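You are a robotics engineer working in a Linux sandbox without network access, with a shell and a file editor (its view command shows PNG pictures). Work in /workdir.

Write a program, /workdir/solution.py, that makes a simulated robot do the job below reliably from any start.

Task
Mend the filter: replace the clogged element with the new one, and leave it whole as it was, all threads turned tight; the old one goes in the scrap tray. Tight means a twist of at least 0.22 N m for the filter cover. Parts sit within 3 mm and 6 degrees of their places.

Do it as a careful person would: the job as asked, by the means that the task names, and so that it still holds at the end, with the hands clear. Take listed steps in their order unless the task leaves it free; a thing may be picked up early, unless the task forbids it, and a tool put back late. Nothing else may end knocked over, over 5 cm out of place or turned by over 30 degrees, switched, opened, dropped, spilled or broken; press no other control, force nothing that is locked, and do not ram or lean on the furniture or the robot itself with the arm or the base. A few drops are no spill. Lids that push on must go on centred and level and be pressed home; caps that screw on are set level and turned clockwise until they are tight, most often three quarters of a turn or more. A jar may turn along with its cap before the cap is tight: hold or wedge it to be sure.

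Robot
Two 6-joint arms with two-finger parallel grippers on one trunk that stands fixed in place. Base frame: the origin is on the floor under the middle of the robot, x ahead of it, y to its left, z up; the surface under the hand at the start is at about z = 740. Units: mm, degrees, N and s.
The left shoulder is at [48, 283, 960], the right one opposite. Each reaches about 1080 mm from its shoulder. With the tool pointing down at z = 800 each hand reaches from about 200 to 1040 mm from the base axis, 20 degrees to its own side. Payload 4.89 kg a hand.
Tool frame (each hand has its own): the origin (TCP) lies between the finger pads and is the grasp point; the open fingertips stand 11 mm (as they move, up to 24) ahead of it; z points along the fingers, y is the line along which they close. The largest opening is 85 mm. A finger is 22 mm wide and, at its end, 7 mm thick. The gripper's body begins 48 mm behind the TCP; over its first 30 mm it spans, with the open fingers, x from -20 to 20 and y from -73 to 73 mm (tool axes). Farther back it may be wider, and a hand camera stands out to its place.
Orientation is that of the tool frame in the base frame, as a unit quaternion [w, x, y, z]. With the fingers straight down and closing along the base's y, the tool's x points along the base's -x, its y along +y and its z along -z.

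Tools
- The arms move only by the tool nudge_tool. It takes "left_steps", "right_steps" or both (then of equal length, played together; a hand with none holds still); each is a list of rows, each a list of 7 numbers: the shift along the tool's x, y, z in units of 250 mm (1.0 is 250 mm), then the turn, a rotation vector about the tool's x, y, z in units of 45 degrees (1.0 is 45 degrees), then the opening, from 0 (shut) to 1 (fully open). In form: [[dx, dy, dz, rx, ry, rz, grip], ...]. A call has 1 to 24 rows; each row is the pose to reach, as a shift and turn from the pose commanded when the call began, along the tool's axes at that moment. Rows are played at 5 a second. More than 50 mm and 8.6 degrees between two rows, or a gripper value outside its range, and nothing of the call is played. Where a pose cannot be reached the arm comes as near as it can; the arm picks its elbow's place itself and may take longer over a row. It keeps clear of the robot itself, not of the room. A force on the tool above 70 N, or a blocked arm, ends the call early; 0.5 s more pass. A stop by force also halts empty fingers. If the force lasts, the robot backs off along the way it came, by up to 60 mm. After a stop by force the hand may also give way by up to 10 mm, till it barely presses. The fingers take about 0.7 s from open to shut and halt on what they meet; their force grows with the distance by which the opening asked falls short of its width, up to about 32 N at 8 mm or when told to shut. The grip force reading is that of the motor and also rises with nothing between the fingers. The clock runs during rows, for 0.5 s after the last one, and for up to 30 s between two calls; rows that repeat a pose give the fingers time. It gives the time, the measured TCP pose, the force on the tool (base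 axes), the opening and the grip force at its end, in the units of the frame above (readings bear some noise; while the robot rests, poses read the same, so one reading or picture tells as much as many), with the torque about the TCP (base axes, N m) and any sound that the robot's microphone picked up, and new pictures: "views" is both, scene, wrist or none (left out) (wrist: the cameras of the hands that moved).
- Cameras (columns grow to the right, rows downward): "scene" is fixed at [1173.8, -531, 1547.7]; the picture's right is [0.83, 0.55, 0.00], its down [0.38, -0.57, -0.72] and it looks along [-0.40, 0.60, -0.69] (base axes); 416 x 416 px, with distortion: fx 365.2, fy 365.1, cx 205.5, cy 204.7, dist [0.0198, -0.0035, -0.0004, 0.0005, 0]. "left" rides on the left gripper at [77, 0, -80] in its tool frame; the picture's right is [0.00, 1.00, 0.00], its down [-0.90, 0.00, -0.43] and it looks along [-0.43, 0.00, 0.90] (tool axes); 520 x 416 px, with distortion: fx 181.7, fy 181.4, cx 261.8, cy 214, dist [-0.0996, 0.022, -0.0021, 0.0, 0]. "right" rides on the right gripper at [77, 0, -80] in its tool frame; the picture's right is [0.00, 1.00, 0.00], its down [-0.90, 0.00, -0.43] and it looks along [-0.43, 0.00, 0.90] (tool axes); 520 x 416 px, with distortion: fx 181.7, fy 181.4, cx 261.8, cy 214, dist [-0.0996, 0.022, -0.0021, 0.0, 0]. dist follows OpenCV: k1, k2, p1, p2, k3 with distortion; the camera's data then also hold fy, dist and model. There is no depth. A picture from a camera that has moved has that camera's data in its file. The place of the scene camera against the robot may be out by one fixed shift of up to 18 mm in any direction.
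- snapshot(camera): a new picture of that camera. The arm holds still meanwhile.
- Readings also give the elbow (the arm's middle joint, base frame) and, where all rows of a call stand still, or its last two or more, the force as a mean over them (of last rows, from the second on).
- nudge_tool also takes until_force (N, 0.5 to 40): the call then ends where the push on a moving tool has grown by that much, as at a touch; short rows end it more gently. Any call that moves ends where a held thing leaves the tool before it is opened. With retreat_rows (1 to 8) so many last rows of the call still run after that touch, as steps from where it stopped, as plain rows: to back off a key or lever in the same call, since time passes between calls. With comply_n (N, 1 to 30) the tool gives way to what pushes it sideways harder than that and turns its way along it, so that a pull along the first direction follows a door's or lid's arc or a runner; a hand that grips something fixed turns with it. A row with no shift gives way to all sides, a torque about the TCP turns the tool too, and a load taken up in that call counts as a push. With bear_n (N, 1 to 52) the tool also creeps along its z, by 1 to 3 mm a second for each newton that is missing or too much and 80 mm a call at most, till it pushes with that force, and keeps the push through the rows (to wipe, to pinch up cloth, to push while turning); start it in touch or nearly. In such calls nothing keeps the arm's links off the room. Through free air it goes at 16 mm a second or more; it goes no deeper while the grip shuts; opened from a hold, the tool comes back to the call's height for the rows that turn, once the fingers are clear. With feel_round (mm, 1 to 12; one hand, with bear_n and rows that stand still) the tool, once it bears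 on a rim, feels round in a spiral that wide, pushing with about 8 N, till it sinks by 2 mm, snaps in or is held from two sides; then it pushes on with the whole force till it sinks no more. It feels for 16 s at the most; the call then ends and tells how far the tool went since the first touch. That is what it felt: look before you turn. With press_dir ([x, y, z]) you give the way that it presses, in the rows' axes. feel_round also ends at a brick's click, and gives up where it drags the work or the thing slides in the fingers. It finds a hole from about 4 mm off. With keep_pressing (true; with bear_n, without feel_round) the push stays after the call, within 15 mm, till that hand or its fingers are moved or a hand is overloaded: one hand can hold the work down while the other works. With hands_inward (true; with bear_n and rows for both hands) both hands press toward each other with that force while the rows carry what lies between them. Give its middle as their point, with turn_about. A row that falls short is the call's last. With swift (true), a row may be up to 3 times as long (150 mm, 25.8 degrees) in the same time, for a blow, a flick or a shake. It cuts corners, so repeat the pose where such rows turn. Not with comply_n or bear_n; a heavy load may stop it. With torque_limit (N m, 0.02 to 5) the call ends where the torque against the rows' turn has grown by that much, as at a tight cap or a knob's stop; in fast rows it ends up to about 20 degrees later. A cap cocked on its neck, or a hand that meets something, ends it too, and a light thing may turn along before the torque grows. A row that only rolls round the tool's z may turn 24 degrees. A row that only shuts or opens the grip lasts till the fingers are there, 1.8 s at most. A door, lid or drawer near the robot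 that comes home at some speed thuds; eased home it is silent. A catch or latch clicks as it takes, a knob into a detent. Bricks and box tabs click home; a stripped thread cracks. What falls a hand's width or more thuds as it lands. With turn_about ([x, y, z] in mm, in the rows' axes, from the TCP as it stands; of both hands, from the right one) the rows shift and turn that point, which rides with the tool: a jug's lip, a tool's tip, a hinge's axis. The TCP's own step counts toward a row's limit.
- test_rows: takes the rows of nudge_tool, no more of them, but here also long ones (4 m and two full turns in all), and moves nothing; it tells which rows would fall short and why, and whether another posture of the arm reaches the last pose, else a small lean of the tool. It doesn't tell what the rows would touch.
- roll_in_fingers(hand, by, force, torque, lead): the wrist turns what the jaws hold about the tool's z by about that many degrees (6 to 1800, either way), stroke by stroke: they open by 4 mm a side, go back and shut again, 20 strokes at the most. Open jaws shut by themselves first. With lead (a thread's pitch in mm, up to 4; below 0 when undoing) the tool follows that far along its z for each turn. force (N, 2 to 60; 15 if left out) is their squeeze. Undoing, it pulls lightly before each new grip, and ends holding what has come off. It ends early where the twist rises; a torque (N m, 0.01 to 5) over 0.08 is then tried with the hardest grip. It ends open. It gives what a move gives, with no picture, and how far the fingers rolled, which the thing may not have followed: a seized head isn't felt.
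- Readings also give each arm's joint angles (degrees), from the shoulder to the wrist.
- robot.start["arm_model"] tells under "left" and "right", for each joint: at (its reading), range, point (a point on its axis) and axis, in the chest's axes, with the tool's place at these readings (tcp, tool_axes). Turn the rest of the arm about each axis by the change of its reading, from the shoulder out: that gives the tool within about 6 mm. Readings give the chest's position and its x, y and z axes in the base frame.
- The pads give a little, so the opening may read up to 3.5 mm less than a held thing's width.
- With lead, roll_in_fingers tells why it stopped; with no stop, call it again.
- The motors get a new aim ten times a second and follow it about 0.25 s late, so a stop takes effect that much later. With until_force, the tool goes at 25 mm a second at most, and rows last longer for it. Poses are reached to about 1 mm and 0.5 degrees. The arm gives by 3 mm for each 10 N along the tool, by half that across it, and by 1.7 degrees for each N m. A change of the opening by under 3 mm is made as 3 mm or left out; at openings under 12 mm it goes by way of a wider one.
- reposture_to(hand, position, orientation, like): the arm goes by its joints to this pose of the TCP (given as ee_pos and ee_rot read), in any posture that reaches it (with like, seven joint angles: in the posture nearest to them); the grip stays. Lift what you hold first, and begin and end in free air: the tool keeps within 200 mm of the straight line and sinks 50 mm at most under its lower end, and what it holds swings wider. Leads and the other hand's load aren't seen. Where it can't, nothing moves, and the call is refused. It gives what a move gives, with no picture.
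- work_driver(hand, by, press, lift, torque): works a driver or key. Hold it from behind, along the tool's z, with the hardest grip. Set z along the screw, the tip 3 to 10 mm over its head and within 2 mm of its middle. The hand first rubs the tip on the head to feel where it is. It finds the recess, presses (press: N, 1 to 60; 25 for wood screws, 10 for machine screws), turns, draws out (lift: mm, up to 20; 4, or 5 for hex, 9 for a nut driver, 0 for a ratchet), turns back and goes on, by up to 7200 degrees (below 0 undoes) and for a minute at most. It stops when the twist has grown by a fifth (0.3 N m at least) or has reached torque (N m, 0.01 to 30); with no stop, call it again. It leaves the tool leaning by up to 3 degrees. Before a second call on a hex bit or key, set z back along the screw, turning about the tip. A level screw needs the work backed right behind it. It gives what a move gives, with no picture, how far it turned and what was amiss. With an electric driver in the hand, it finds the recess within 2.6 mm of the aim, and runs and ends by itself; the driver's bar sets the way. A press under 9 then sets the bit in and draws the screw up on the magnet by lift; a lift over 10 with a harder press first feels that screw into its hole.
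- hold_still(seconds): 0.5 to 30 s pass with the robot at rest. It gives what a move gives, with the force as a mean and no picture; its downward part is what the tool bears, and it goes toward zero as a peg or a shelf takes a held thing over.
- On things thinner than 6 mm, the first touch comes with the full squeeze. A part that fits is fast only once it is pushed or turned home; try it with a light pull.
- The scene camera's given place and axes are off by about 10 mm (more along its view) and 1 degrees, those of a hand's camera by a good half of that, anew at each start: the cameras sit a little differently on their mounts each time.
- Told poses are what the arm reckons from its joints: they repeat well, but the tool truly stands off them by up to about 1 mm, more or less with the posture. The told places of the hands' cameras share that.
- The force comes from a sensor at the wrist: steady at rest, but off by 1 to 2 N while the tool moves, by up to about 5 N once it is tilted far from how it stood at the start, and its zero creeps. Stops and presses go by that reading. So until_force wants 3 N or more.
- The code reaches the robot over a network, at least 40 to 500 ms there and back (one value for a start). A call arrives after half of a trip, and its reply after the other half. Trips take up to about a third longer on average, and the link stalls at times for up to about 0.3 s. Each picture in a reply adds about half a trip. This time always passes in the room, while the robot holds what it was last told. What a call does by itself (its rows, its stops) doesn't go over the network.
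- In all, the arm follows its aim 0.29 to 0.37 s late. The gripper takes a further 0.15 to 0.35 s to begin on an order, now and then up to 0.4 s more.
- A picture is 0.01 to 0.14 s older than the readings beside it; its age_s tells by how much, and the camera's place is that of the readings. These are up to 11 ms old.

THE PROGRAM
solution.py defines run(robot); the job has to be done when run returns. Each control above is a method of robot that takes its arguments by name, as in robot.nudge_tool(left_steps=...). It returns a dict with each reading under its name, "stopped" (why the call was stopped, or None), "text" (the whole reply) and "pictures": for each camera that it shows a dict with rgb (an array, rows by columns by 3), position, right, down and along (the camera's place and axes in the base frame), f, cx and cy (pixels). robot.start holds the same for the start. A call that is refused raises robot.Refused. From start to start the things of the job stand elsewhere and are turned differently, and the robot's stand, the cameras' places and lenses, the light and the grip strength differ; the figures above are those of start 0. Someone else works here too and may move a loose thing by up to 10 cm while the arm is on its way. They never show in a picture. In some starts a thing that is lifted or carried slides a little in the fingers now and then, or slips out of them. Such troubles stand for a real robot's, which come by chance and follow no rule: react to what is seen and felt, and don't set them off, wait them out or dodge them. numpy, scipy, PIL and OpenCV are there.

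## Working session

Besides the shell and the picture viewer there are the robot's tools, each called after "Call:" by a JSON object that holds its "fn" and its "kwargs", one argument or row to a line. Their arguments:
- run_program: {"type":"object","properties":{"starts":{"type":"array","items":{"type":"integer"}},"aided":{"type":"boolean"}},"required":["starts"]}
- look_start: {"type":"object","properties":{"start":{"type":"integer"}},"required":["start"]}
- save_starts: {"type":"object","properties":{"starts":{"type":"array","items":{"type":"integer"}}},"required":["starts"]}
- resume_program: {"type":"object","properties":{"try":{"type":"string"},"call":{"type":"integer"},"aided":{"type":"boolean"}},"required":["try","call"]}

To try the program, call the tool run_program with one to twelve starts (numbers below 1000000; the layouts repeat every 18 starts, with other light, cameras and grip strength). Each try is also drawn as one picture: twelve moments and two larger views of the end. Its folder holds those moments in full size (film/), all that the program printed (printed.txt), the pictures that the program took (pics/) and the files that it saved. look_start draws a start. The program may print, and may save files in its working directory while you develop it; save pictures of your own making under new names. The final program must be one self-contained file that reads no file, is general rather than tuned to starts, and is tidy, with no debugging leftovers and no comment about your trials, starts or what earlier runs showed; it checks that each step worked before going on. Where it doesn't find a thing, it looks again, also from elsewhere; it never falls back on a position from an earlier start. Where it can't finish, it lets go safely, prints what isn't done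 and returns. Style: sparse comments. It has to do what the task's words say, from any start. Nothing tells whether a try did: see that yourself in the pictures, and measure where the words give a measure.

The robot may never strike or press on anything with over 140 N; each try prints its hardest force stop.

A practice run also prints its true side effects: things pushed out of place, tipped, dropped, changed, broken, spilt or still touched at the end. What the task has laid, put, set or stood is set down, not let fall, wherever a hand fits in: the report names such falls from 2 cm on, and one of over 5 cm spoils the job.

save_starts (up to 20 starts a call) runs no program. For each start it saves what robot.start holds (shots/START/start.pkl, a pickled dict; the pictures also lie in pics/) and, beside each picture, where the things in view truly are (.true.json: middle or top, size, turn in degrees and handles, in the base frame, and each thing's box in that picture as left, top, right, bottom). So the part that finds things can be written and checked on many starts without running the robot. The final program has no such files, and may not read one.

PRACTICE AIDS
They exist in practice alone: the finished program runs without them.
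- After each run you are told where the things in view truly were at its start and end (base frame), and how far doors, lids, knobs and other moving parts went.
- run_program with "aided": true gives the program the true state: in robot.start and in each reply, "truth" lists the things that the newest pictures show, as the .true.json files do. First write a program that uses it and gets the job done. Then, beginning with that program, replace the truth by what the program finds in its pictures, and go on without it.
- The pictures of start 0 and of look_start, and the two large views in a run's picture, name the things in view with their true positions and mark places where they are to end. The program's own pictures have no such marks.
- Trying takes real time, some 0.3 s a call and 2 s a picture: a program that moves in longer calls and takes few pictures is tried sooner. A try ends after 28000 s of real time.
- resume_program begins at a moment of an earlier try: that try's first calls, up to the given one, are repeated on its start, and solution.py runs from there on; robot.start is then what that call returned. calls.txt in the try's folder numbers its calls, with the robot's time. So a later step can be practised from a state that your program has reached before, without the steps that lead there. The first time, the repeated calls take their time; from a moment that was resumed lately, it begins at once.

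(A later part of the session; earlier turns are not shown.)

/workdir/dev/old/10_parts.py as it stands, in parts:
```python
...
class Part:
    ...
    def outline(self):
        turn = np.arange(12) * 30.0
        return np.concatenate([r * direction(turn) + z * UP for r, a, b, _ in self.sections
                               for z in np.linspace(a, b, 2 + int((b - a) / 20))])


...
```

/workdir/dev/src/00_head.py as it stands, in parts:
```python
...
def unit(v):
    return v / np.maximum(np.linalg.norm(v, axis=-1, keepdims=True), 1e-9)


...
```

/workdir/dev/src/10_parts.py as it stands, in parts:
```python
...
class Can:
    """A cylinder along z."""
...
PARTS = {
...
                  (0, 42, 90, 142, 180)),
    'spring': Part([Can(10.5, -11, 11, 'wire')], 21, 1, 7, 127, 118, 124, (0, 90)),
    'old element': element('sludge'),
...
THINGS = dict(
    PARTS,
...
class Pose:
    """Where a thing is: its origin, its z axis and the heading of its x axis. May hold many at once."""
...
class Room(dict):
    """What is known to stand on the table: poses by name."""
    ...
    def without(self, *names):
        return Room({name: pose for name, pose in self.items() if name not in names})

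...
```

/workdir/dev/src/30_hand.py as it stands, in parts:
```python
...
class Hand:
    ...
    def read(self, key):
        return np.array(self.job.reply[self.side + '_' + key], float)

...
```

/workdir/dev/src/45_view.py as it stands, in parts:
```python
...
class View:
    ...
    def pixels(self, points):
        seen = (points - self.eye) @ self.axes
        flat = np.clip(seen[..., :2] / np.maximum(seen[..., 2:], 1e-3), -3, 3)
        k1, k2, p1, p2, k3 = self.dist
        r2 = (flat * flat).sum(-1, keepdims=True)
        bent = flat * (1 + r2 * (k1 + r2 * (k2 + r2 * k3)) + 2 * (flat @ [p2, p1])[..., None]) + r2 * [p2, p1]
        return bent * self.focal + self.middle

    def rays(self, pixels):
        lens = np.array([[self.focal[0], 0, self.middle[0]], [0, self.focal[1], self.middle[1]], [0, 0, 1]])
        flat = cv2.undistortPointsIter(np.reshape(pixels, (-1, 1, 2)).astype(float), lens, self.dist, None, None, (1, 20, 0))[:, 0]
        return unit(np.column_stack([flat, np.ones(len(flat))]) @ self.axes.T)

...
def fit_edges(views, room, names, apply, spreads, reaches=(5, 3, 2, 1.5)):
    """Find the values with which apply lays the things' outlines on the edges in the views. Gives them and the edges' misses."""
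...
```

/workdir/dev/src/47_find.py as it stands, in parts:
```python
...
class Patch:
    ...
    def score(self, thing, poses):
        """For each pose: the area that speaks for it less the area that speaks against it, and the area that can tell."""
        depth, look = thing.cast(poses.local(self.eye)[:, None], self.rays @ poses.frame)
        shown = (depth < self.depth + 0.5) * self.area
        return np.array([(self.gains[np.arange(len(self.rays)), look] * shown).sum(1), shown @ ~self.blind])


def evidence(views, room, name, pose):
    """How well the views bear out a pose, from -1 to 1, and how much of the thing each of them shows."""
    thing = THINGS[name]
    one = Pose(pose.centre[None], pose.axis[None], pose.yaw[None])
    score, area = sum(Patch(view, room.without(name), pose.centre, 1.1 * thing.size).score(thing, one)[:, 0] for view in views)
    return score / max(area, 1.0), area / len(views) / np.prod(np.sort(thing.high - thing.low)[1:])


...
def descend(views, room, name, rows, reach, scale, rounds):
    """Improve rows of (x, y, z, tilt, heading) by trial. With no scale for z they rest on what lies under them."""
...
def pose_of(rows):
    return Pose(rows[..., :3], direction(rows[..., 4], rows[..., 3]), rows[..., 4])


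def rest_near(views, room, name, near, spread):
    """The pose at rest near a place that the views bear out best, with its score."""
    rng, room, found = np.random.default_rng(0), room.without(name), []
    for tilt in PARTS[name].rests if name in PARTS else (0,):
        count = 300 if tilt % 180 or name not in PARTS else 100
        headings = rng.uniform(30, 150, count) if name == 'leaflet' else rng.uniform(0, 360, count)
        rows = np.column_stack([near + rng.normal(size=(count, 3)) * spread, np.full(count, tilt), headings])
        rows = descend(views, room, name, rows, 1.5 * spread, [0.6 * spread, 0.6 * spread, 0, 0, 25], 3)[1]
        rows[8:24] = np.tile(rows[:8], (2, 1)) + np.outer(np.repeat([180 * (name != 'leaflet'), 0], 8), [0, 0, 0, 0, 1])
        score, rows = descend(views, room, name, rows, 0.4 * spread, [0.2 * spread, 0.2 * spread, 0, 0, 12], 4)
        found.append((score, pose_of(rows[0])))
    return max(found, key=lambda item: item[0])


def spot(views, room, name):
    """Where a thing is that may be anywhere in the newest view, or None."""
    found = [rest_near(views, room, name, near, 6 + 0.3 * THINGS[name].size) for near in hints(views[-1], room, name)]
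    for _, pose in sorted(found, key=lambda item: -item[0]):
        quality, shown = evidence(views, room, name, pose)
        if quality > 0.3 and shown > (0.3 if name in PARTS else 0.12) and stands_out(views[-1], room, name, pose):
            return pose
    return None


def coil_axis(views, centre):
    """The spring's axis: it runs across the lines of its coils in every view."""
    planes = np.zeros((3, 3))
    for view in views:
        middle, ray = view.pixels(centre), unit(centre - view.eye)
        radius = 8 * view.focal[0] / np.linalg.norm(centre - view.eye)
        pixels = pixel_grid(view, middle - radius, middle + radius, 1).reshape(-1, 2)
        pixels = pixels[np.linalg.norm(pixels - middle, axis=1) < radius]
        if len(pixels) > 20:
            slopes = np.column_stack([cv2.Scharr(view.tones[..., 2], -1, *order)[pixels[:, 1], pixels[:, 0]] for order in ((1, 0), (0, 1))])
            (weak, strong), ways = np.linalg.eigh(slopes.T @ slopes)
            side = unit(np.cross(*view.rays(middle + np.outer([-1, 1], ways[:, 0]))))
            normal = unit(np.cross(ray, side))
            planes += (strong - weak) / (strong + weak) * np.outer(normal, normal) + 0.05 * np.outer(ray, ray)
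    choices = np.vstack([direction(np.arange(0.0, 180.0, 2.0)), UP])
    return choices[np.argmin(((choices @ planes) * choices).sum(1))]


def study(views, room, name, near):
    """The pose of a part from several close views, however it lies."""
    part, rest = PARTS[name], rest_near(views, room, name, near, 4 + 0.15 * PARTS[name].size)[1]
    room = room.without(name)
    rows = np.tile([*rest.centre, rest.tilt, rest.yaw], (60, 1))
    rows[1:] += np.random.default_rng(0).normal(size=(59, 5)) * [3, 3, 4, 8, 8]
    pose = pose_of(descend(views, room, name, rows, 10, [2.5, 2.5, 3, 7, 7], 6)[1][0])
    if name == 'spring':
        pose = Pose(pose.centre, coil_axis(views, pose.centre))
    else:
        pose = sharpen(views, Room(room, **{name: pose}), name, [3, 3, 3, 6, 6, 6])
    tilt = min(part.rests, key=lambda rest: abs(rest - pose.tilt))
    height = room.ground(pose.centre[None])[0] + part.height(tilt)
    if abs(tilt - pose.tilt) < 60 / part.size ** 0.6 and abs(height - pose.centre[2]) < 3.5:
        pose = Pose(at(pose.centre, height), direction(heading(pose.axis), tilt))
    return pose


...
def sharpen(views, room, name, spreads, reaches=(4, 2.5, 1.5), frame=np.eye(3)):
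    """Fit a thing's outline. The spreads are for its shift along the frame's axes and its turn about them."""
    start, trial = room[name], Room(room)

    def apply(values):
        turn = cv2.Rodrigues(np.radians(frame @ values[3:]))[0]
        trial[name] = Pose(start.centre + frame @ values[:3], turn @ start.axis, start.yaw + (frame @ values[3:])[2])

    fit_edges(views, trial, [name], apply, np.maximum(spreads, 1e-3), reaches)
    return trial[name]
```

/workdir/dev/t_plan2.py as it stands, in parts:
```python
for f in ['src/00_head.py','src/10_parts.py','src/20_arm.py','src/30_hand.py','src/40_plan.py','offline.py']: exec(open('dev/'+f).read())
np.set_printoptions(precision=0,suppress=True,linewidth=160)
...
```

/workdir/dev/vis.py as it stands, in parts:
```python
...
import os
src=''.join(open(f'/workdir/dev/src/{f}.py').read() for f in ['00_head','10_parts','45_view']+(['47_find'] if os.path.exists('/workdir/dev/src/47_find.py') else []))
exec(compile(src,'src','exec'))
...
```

View /workdir/pics/m.png

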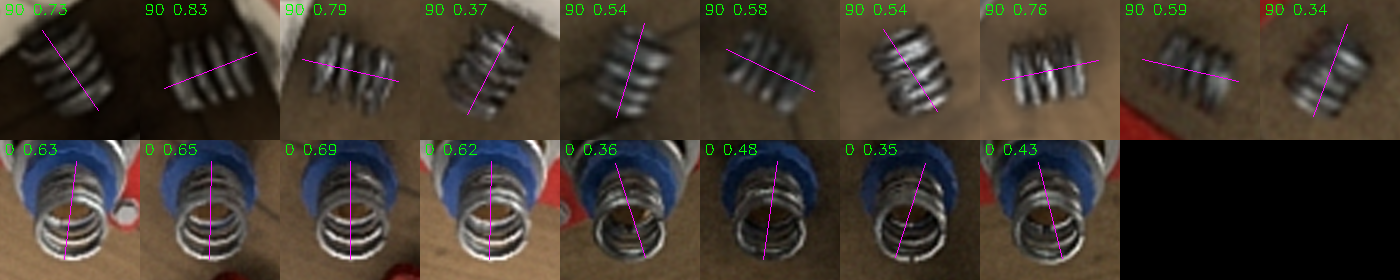

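```bash
cd /workdir/dev && python - <<'E'
s=open('src/47_find.py').read()
s=s.replace('''    """The pose at rest near a place that the views bear out best, with its score."""''','''    """For each way to rest, the pose near a place that the views bear out best: (score, pose), best first."""''')
s=s.replace("    return max(found, key=lambda item: item[0])","    return sorted(found, key=lambda item: -item[0])")
s=s.replace("6 + 0.3 * THINGS[name].size) for near","6 + 0.3 * THINGS[name].size)[0] for near")
s=s.replace('''        radius = 8 * view''','''        radius = 9 * view''')
s=s.replace('''            slopes = np.column_stack([cv2.Scharr(view.tones[..., 2], -1, *order)''','''            grey = np.log(cv2.GaussianBlur(view.beside_wood.mean(2), (0, 0), 0.6) + 0.1)
            slopes = np.column_stack([cv2.Scharr(grey, -1, *order)''')
s=s.replace('''            side = unit(np.cross(*view.rays(middle + np.outer([-1, 1], ways[:, 0]))))
            normal = unit(np.cross(ray, side))
            planes += (strong - weak) / (strong + weak) * np.outer(normal, normal) + 0.05 * np.outer(ray, ray)
''','''            normal = unit(np.cross(*view.rays(middle + np.outer([-1, 1], ways[:, 1]))))
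            planes += (strong - weak) / (strong + weak + 1e-9) * np.outer(normal, normal)
''')
s=s.replace("middle, ray = view.pixels(centre), unit(centre - view.eye)","middle = view.pixels(centre)")
a=s.index("def study"); b=s.index("    tilt = min(part.rests")
s=s[:a]+'''def study(views, room, name, near):
    """The pose of a part from several close views, however it lies."""
    part, room, found = PARTS[name], room.without(name), []
    for _, rest in rest_near(views, room, name, near, 4 + 0.15 * part.size)[:3]:
        rows = np.tile([*rest.centre, rest.tilt, rest.yaw], (60, 1))
        rows[1:] += np.random.default_rng(0).normal(size=(59, 5)) * [2, 2, 3, 6, 6]
        pose = pose_of(descend(views, room, name, rows, 10, [2, 2, 2, 5, 5], 6)[1][0])
        if name == 'spring':
            pose, miss = Pose(pose.centre, coil_axis(views, pose.centre)), 0.0
        else:
            pose, miss = sharpen(views, Room(room, **{name: pose}), name, [3, 3, 3, 12, 12, 12], (5, 4, 3, 2))
        found.append((evidence(views, room, name, pose)[0] - miss, pose))
    pose = max(found, key=lambda item: item[0])[1]
'''+s[b:]
s=s.replace('''    fit_edges(views, trial, [name], apply, np.maximum(spreads, 1e-3), reaches)
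    return trial[name]''','''    misses = fit_edges(views, trial, [name], apply, np.maximum(spreads, 1e-3), reaches)[1]
    return trial[name], np.append(np.minimum(np.abs(misses), 1), [1] * 3).mean()''')
s=s.replace("its turn about them.","its turn about them. Gives its pose and the mean miss.").replace("Fit a thing's outline. The spreads are for its shift along the frame's axes and its turn about them.","Fit a thing's outline, shifting and turning it on the frame's axes by about the spreads.")
s=s.replace("len(view","len(view")
open('src/47_find.py','w').write(s)
s=open('src/10_parts.py').read()
s=s.replace("[Can(10.5, -11, 11, 'wire')]","[Can(10.5, -11, 11, 'wire'), Can(7, -11.1, 11.1, 'any')]")
open('src/10_parts.py','w').write(s)
E
python t_lost.py | grep -v "element .*tilt 0/0"
```

```text
016_start2 cover        scan5 [ 840. -506.  743.] tilt 90/90 q 0.31 2.0s
016_start2 valve        scan1 [1. 3. 0.] tilt 0/0 q 0.67 0.3s | [-0.7  0.4  0. ] tilt 0 head -180 q 0.81 s 0.84 0.7s
016_start2 spring       scan1 [ 1. -1. -0.] tilt 90/90 q 0.88 0.3s | [ 0.1  0.2 -0.5] tilt 90 head 4 q 0.70 s 1.12 0.2s
016_start5 cover        scan2 [-3.  2. -0.] tilt 90/90 q 0.92 1.0s | [ 0.9  0.1 -0.5] tilt 90 head 61 q 0.94 s 1.10 0.6s
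016_start5 valve        scan1 [ 3. -3. -1.] tilt 180/143 q 0.93 0.3s | [ 0.6 -0.7  0.6] tilt 142 head 163 q 0.97 s 0.76 0.8s
016_start5 spring       scan1 [ 1. -1. -0.] tilt 90/90 q 0.65 0.3s | [ 0.5  0.1 -0.5] tilt 90 head 14 q 0.58 s 1.10 0.2s
016_start8 cover        scan1 [ 1. -4. -0.] tilt 90/90 q 0.89 0.5s | [-0.   0.3 -0.5] tilt 90 head 13 q 0.91 s 1.07 0.6s
016_start8 old element  scan1 [-0. -1. -0.] tilt 90/90 q 0.73 0.2s | [ 0.7 -1.2 -0.5] tilt 90 head 134 q 0.72 s 1.02 0.5s
016_start8 valve        scan1 [753. 227. 755.] tilt 142/0 q 1.00 0.3s
016_start8 spring       scan1 [ 2.  1. -0.] tilt 90/180 q 0.65 0.3s | [ 1.8  0.6 -0.5] tilt 90 head 16 q 0.51 s 1.13 0.2s
016_start11 cover        scan1 [ 0.  0. -0.] tilt 90/90 q 0.93 0.5s | [0.6 4.7 0.1] tilt 83 head 95 q 0.89 s 1.08 0.6s
016_start11 valve        scan1 [-0.  6.  2.] tilt 90/42 q 0.61 0.3s | [1.  0.1 0.7] tilt 42 head -54 q 0.72 s 0.78 0.8s
016_start11 spring       scan1 [-0. -0. -0.] tilt 90/90 q 0.76 0.3s | [ 0.4  0.2 -0.5] tilt 90 head 136 q 0.73 s 1.14 0.2s
016_start14 cover        scan1 [ 4.  0. -0.] tilt 90/90 q 0.97 0.3s | [ 1.5  0.5 -0.5] tilt 90 head 147 q 0.92 s 1.05 0.6s
016_start14 new element  scan1 [-1.  2.  0.] tilt 90/90 q 0.77 0.4s | [2.2 1.  0.5] tilt 90 head -129 q 0.83 s 1.00 0.5s
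016_start14 valve        scan1 [-4.  2.  2.] tilt 90/42 q 0.71 0.3s | [0.3 1.  0.7] tilt 42 head -31 q 0.70 s 0.72 0.8s
016_start14 spring       scan1 [ 0.  1. -0.] tilt 90/90 q 0.80 0.3s | [ 1.3  0.4 -0.5] tilt 90 head 170 q 0.70 s 1.11 0.2s
016_start16 cover        scan1 [-2.  2. -0.] tilt 90/90 q 0.83 0.3s | [-0.2  1.5 -0.5] tilt 90 head 170 q 0.91 s 1.09 0.6s
016_start16 valve        scan1 [ 1. -1. -1.] tilt 42/42 q 0.76 0.3s | [ 0.2  0.2 -0.8] tilt 42 head -130 q 0.79 s 0.80 0.8s
016_start16 spring       scan1 [-0.  1. -0.] tilt 90/90 q 0.61 0.3s | [ 1.1  1.4 -0.5] tilt 90 head 28 q 0.43 s 1.10 0.2s
```

View /workdir/pics/m.png

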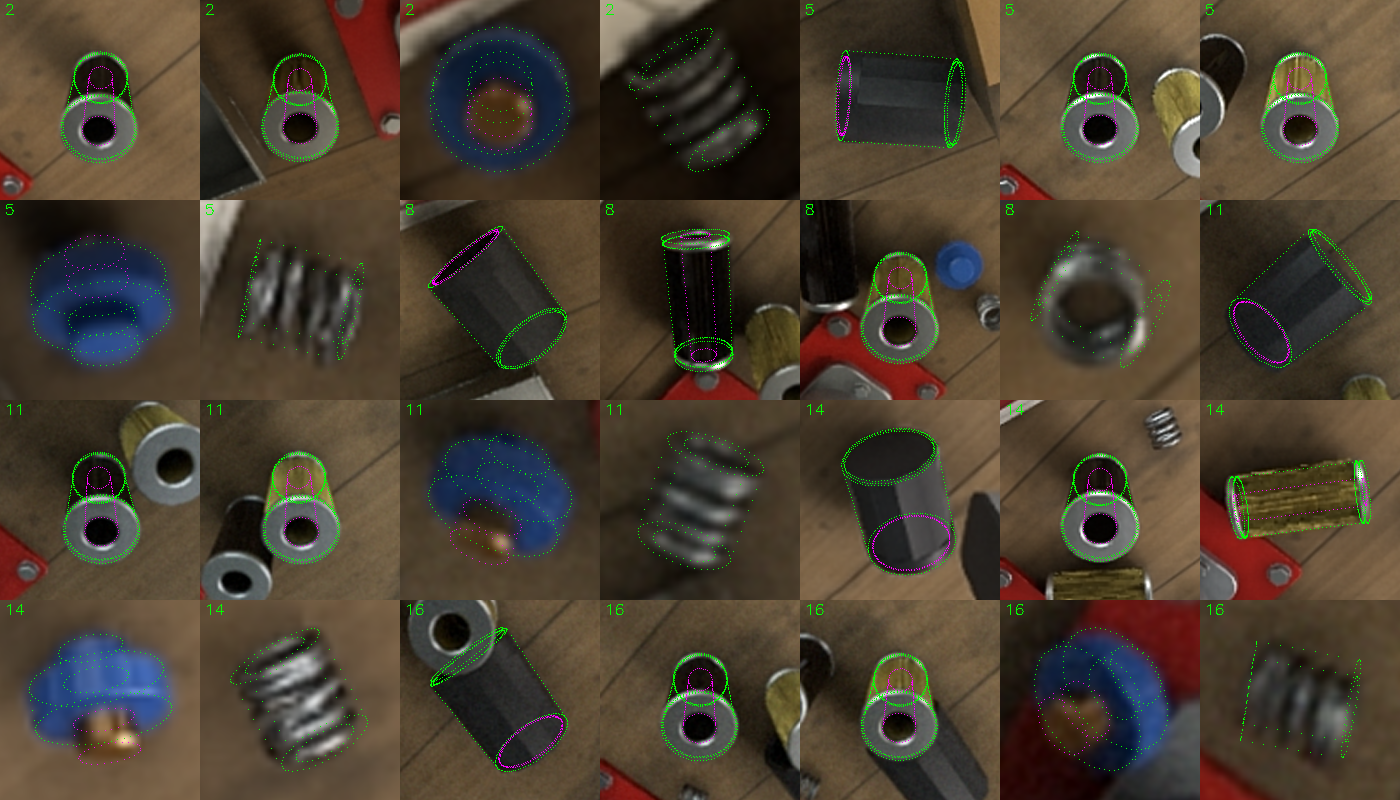

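```bash
cd /workdir; ls -la . dev dev/src dev/old; wc -l dev/src/*; cat dev/build.sh; cat dev/src/00_head.py dev/src/10_parts.py
```

```text
.:
total 72
drwxr-xr-x  7 agent agent  4096 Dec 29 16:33 .
drwxr-xr-x 22 root  root   4096 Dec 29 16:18 ..
drwxr-xr-x  4 agent agent  4096 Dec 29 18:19 dev
drwxr-xr-x  2 agent agent  4096 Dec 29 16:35 pics
drwxr-xr-x 46 agent agent  4096 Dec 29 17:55 runs
drwxr-xr-x 20 agent agent  4096 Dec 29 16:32 shots
-rw-r--r--  1 agent agent 44739 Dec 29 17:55 solution.py
drwxr-xr-x  3 agent agent  4096 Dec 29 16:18 start0

dev:
total 144
drwxr-xr-x 4 agent agent 4096 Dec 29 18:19 .
drwxr-xr-x 7 agent agent 4096 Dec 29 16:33 ..
-rw-r--r-- 1 agent agent 2832 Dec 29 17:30 aided.py
-rw-r--r-- 1 agent agent  217 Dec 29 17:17 aided_run.py
-rwxr-xr-x 1 agent agent  193 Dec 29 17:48 build.sh
-rw-r--r-- 1 agent agent 2366 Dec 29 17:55 drop_run.py
-rw-r--r-- 1 agent agent  810 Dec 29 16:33 e1.py
-rw-r--r-- 1 agent agent 1077 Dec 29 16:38 e2.py
-rw-r--r-- 1 agent agent 1392 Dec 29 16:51 e3.py
-rw-r--r-- 1 agent agent 1633 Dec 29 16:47 e4.py
-rw-r--r-- 1 agent agent 1616 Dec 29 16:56 e5.py
-rw-r--r-- 1 agent agent  934 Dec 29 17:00 e6.py
-rw-r--r-- 1 agent agent 2461 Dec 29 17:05 e7.py
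-rw-r--r-- 1 agent agent 3065 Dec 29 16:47 lib0.py
-rw-r--r-- 1 agent agent  619 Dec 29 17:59 logs.py
-rw-r--r-- 1 agent agent  556 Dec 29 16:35 mont.py
-rw-r--r-- 1 agent agent 5474 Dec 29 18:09 mounts.pkl
-rw-r--r-- 1 agent agent  600 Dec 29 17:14 offline.py
drwxr-xr-x 2 agent agent 4096 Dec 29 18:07 old
-rw-r--r-- 1 agent agent 1074 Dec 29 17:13 rect.py
drwxr-xr-x 2 agent agent 4096 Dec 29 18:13 src
-rw-r--r-- 1 agent agent 1675 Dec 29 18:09 t_acc.py
-rw-r--r-- 1 agent agent 1106 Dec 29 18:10 t_acc2.py
-rw-r--r-- 1 agent agent  896 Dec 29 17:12 t_arm.py
-rw-r--r-- 1 agent agent  449 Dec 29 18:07 t_cal.py
-rw-r--r-- 1 agent agent 1302 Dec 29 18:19 t_coil.py
-rw-r--r-- 1 agent agent 3695 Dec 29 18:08 t_dims.py
-rw-r--r-- 1 agent agent 2353 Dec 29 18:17 t_looks.py
-rw-r--r-- 1 agent agent 2011 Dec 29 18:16 t_lost.py
-rw-r--r-- 1 agent agent 1004 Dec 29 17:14 t_plan.py
-rw-r--r-- 1 agent agent 1527 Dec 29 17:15 t_plan2.py
-rw-r--r-- 1 agent agent  945 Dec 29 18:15 t_survey.py
-rw-r--r-- 1 agent agent  392 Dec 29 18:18 t_top.py
-rw-r--r-- 1 agent agent 1117 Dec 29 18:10 t_zoom.py
-rw-r--r-- 1 agent agent 2874 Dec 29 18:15 vis.py

dev/old:
total 60
drwxr-xr-x 2 agent agent  4096 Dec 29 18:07 .
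drwxr-xr-x 4 agent agent  4096 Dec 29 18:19 ..
-rw-r--r-- 1 agent agent  1506 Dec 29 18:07 00_head.py
-rw-r--r-- 1 agent agent  5596 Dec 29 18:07 10_parts.py
-rw-r--r-- 1 agent agent  7320 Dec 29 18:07 20_arm.py
-rw-r--r-- 1 agent agent  4500 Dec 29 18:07 30_hand.py
-rw-r--r-- 1 agent agent  5679 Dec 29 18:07 40_plan.py
-rw-r--r-- 1 agent agent 14940 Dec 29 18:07 60_job.py

dev/src:
total 88
drwxr-xr-x 2 agent agent  4096 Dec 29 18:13 .
drwxr-xr-x 4 agent agent  4096 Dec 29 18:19 ..
-rw-r--r-- 1 agent agent  1403 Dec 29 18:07 00_head.py
-rw-r--r-- 1 agent agent  9977 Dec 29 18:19 10_parts.py
-rw-r--r-- 1 agent agent  7320 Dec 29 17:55 20_arm.py
-rw-r--r-- 1 agent agent  4500 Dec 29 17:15 30_hand.py
-rw-r--r-- 1 agent agent  5679 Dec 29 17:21 40_plan.py
-rw-r--r-- 1 agent agent 11252 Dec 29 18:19 45_view.py
-rw-r--r-- 1 agent agent  8679 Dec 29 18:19 47_find.py
-rw-r--r-- 1 agent agent 14940 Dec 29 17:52 60_job.py
   54 dev/src/00_head.py
  198 dev/src/10_parts.py
  136 dev/src/20_arm.py
  106 dev/src/30_hand.py
   97 dev/src/40_plan.py
  199 dev/src/45_view.py
  152 dev/src/47_find.py
  328 dev/src/60_job.py
 1270 total
#!/bin/bash
# usage: build.sh file...  (between plan and job: $1 ; after job: $2)
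cd /workdir
cat dev/src/{00_head,10_parts,20_arm,30_hand,40_plan}.py "$1" dev/src/60_job.py "$2" > solution.py
"""Replace the element of the return filter: cover, valve with spring and old element out; new element, valve, spring and cover in."""
import itertools

import cv2
import numpy as np
from scipy.optimize import least_squares
from scipy.spatial.transform import Rotation

TABLE = 740.0
UP = np.array([0.0, 0.0, 1.0])
SIDES = ('left', 'right')


class Failed(Exception):
    """The job cannot go on."""


class Bumped(Exception):
    """A move did not arrive."""


class Dropped(Exception):
    """The held thing left the fingers."""


def wrap(deg):
    return (deg + 180.0) % 360.0 - 180.0


def heading(v):
    return np.degrees(np.arctan2(v[..., 1], v[..., 0]))


def direction(yaw, tilt=90.0):
    yaw, tilt = np.broadcast_arrays(np.radians(yaw), np.radians(tilt))
    return np.stack([np.cos(yaw) * np.sin(tilt), np.sin(yaw) * np.sin(tilt), np.cos(tilt)], -1)


def unit(v):
    return v / np.maximum(np.linalg.norm(v, axis=-1, keepdims=True), 1e-9)


def at(xy, z):
    return np.array([xy[0], xy[1], z], float)


def tool_axes(pose):
    """A pose is (x, y, z, yaw, lean): the jaws close level, and a positive lean points the fingers away from the camera."""
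    yaw, lean = pose[..., 3], pose[..., 4]
    return np.stack([direction(yaw, 270.0 - lean), direction(yaw + 90.0), direction(yaw, 180.0 - lean)], -1)


def tip_reach(width):
    return np.sqrt(57.05 ** 2 - (width / 2 - 5.0) ** 2) - 32.5


# ---------------------------------------------------------------- the things

def combined(a, b):
    return np.hypot(np.maximum(a, 0), np.maximum(b, 0)) + np.minimum(np.maximum(a, b), 0)


class Can:
    """A cylinder along z."""

    def __init__(self, radius, low, high, look, x=0.0, y=0.0):
        self.radius, self.low, self.high, self.look, self.xy = radius, low, high, look, np.array([x, y], float)
        self.corners = np.array([at(self.xy + radius * direction(a)[:2], z) for a in range(0, 360, 30)
                                 for z in np.linspace(low, high, 2 + int((high - low) / 20))])

    def gap(self, p):
        radial = np.hypot(p[..., 0] - self.xy[0], p[..., 1] - self.xy[1])
        return combined(radial - self.radius, np.maximum(self.low - p[..., 2], p[..., 2] - self.high))

    def span(self, eye, rays):
        """Where rays enter and leave it."""
        x, y = eye[..., 0] - self.xy[0], eye[..., 1] - self.xy[1]
        a, b = rays[..., 0] ** 2 + rays[..., 1] ** 2 + 1e-12, rays[..., 0] * x + rays[..., 1] * y
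        root = np.sqrt(np.maximum(b * b - a * (x * x + y * y - self.radius ** 2), 0))
        low, high = ((z - eye[..., 2]) / (rays[..., 2] + 1e-12) for z in (self.low, self.high))
        return np.maximum((-b - root) / a, np.minimum(low, high)), np.minimum((root - b) / a, np.maximum(low, high))

    def edges(self, eye):
        """Points on its outline as seen from the eye, and the way that the outline runs there."""
        turn = np.linspace(0, 360, int(np.clip(4 * self.radius, 20, 96)), endpoint=False)
        rel = eye[:2] - self.xy
        grazing = heading(rel) + np.array([-1, 1]) * np.degrees(np.arccos(min(self.radius / (np.hypot(*rel) + 1e-6), 1)))
        rises = np.arange(self.low + 2.5, self.high - 2, 2.5)
        points = [self.radius * direction(turn) + at(self.xy, z) for z in (self.low, self.high)]
        points += [self.radius * direction(a) + at(self.xy, 0) + np.outer(rises, UP) for a in grazing]
        return np.vstack(points), np.vstack([direction(turn + 90)] * 2 + [np.tile(UP, (2 * len(rises), 1))])


class Prism:
    """A convex, anticlockwise profile in y and z, drawn out along x."""

    def __init__(self, profile, low, high, look):
        self.profile, self.low, self.high, self.look = np.array(profile, float), low, high, look
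        self.sides = np.roll(self.profile, -1, 0) - self.profile
        self.corners = np.array([(x, y, z) for x in (low, high) for y, z in self.profile])
        self.normals = np.array([(0, z, -y) for y, z in unit(self.sides)] + [(-1, 0, 0), (1, 0, 0)])
        self.offsets = (self.corners @ self.normals.T).max(0)

    def gap(self, p):
        rel = p[..., None, 1:] - self.profile
        along = np.clip((rel * self.sides).sum(-1) / (self.sides ** 2).sum(-1), 0, 1)
        flat = np.linalg.norm(rel - along[..., None] * self.sides, axis=-1).min(-1)
        inside = (p @ self.normals[:-2].T < self.offsets[:-2]).all(-1)
        return combined(np.where(inside, -flat, flat), np.maximum(self.low - p[..., 0], p[..., 0] - self.high))

    def span(self, eye, rays):
        near, far = -np.inf, np.inf
        for normal, offset in zip(self.normals, self.offsets):
            slope = rays @ normal + 1e-12
            depth = (offset - eye @ normal) / slope
            near, far = np.where(slope < 0, np.maximum(near, depth), near), np.where(slope > 0, np.minimum(far, depth), far)
        return near, far

    def edges(self, eye):
        ends = self.corners.reshape(2, -1, 3)
        points, runs = [], []
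        for a, b in zip(np.vstack([*ends, ends[0]]), np.vstack([*np.roll(ends, 1, 1), ends[1]])):
            length = np.linalg.norm(b - a)
            steps = np.arange(6.0, length - 5, max(4.0, length / 50))
            points.append(a + np.outer(steps, unit(b - a)))
            runs.append(np.tile(unit(b - a), (len(steps), 1)))
        return np.vstack(points), np.vstack(runs)


def block(x, y, z, look):
    return Prism([(y[0], z[0]), (y[1], z[0]), (y[1], z[1]), (y[0], z[1])], *x, look)


def walls(x, y, top, look):
    return [block(*span, (0, top), look) for span in (((-x, x), (-y, 2 - y)), ((-x, x), (y - 2, y)), ((-x, 2 - x), (-y, y)), ((x - 2, x), (-y, y)))]


class Thing:
    """Solids in a frame of their own. The first so many have sharp outlines."""

    def __init__(self, solids, sharp=None):
        self.solids, self.sharp = solids, solids[:sharp]
        self.corners = np.vstack([solid.corners for solid in solids])
        self.low, self.high = self.corners.min(0), self.corners.max(0)
        self.size = np.linalg.norm(self.corners, axis=1).max()

    def gap(self, points):
        gap = np.linalg.norm(np.maximum(np.maximum(self.low - points, points - self.high), 0), axis=-1)
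        near = gap < 95
        gap[near] = np.min([solid.gap(points[near]) for solid in self.solids], 0)
        return gap

    def cast(self, eye, rays):
        """How far each ray goes, and the look of what it meets."""
        depth, look = np.full(rays.shape[:-1], np.inf), np.zeros(rays.shape[:-1], int)
        for solid in self.solids:
            near, far = solid.span(eye, rays)
            first = (near < far) & (far > 0) & (near < depth)
            depth[first], look[first] = near[first], LOOK[solid.look]
        return depth, look


class Part(Thing):
    """A round part of the filter, with its middle at the origin."""

    def __init__(self, solids, width, grip, depth, seat, floor, mouth, rests):
        super().__init__(solids)
        self.width = width
        self.grip, self.depth = grip, depth    # the point of its axis that is held, and how far the fingertips pass it
        self.seat = seat      # heights over the table in the whole filter: of its middle,
        self.floor = floor    # of what the fingers must keep over,
        self.mouth = mouth    # and of what its foot must clear on the way in and out
        self.rests = rests    # tilts at which it lies still
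        self.half, self.radius = round(self.high[2]), self.high[0]

    def height(self, tilt):
        """Of its middle over what it rests on."""
        cos, sin = np.cos(np.radians(tilt)), np.abs(np.sin(np.radians(tilt)))
        return np.max([can.radius * sin - z * cos for can in self.solids for z in (can.low, can.high)], axis=0)


def element(pleats):
    solids = [Can(19.5, -40, -37, 'steel'), Can(18.8, -37, 37, pleats), Can(19.5, 37, 40, 'steel'), Can(8.5, -40.1, 40.1, 'hole')]
    return Part(solids, 39, 29, 11, 66, 84, 81.5, (0, 90))


PARTS = {
    'cover': Part([Can(29.5, -37, 35, 'black'), Can(27.7, 35, 37, 'black'), Can(26, -37.1, -36, 'hole')], 58, 14, 14, 108, 75, 138, (0, 90, 180)),
    'valve': Part([Can(7.5, -13, -5, 'blue'), Can(15.5, -5, 5, 'blue'), Can(7, 5, 13, 'brass')], 31, 0, 9, 111, 107.5, 106,
                  (0, 42, 90, 142, 180)),
    'spring': Part([Can(10.5, -11, 11, 'wire'), Can(7, -11.1, 11.1, 'any')], 21, 1, 7, 127, 118, 124, (0, 90)),
    'old element': element('sludge'),
    'new element': element('paper'),
}
TRAY, TRAY_FLOOR = np.array([75.0, 55.0, 32.0]), 4.0
THINGS = dict(
    PARTS,
    filter=Thing([block((-85, 85), (-60, 60), (0, 6.5), 'red')]
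                 + [Can(8.9, 6.5, 8, 'steel', x, y) for x in (-72, 72) for y in (-47, 47)]
                 + [Can(7, 8, 12.3, 'steel', x, y) for x in (-72, 72) for y in (-47, 47)]
                 + [block((-50, 50), (-33, 33), (6.5, 13), 'steel'), Can(30, 13, 71, 'steel'), Can(25, 71, 81.5, 'steel'),
                    Can(21, 81, 81.6, 'any'), block((-12, 12), (25, 40), (37, 61), 'steel'),
                    block((-12, 12), (40, 48), (37, 61), 'brass'), block((-10, 10), (48, 61), (39, 59), 'red')], sharp=9),
    tray=Thing(walls(74.8, 54.8, 32, 'metal') + walls(75, 55, 31.8, 'any') + [block((-73, 73), (-53, 53), (0, TRAY_FLOOR), 'metal')],
               sharp=4),
    leaflet=Thing([Prism([(0, 0), (193, 0), (134, 265)], -210, 210, 'print')]),
)


class Pose:
    """Where a thing is: its origin, its z axis and the heading of its x axis. May hold many at once."""

    def __init__(self, centre, axis=UP, yaw=0.0):
        self.centre, self.axis, self.yaw = np.array(centre, float), unit(np.array(axis, float)), np.array(yaw, float)
        side = unit(np.cross(self.axis, direction(self.yaw)) + 1e-7 * direction(self.yaw + 90))
        self.frame = np.stack([np.cross(side, self.axis), side, np.broadcast_to(self.axis, side.shape)], -1)

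    @property
    def tilt(self):
        return np.degrees(np.arccos(np.clip(self.axis[..., 2], -1, 1)))

    def local(self, points):
        return ((points - self.centre)[..., None, :] @ self.frame)[..., 0, :] if self.frame.ndim > 2 else (points - self.centre) @ self.frame

    def world(self, points):
        return points @ self.frame.T + self.centre


class Room(dict):
    """What is known to stand on the table: poses by name."""

    def seat(self, name):
        return Pose(self['filter'].centre + PARTS[name].seat * UP)

    def holds(self, name):
        """Whether this part sits in its place in the filter."""
        return name in self and np.linalg.norm(self[name].centre - self.seat(name).centre) < 3 and self[name].tilt < 6

    def without(self, *names):
        return Room({name: pose for name, pose in self.items() if name not in names})

    def ground(self, points):
        """Height of what lies under each point."""
        tops = np.column_stack([points[:, :2], np.full(len(points), TABLE + 400)])
        drops = [THINGS[name].cast(pose.local(tops), np.tile(-pose.frame[2], (len(tops), 1)))[0] for name, pose in self.items()
                 if name != 'leaflet']
        return TABLE + 400 - np.min(drops + [np.full(len(tops), 400.0)], 0)

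    def gap(self, points, skip=()):
        """Distance from points to the nearest thing, the table itself aside."""
        gaps = [THINGS[name].gap(pose.local(points)) - 4 * (name == 'leaflet') for name, pose in self.items() if name not in skip]
        return np.min(gaps, 0)
```

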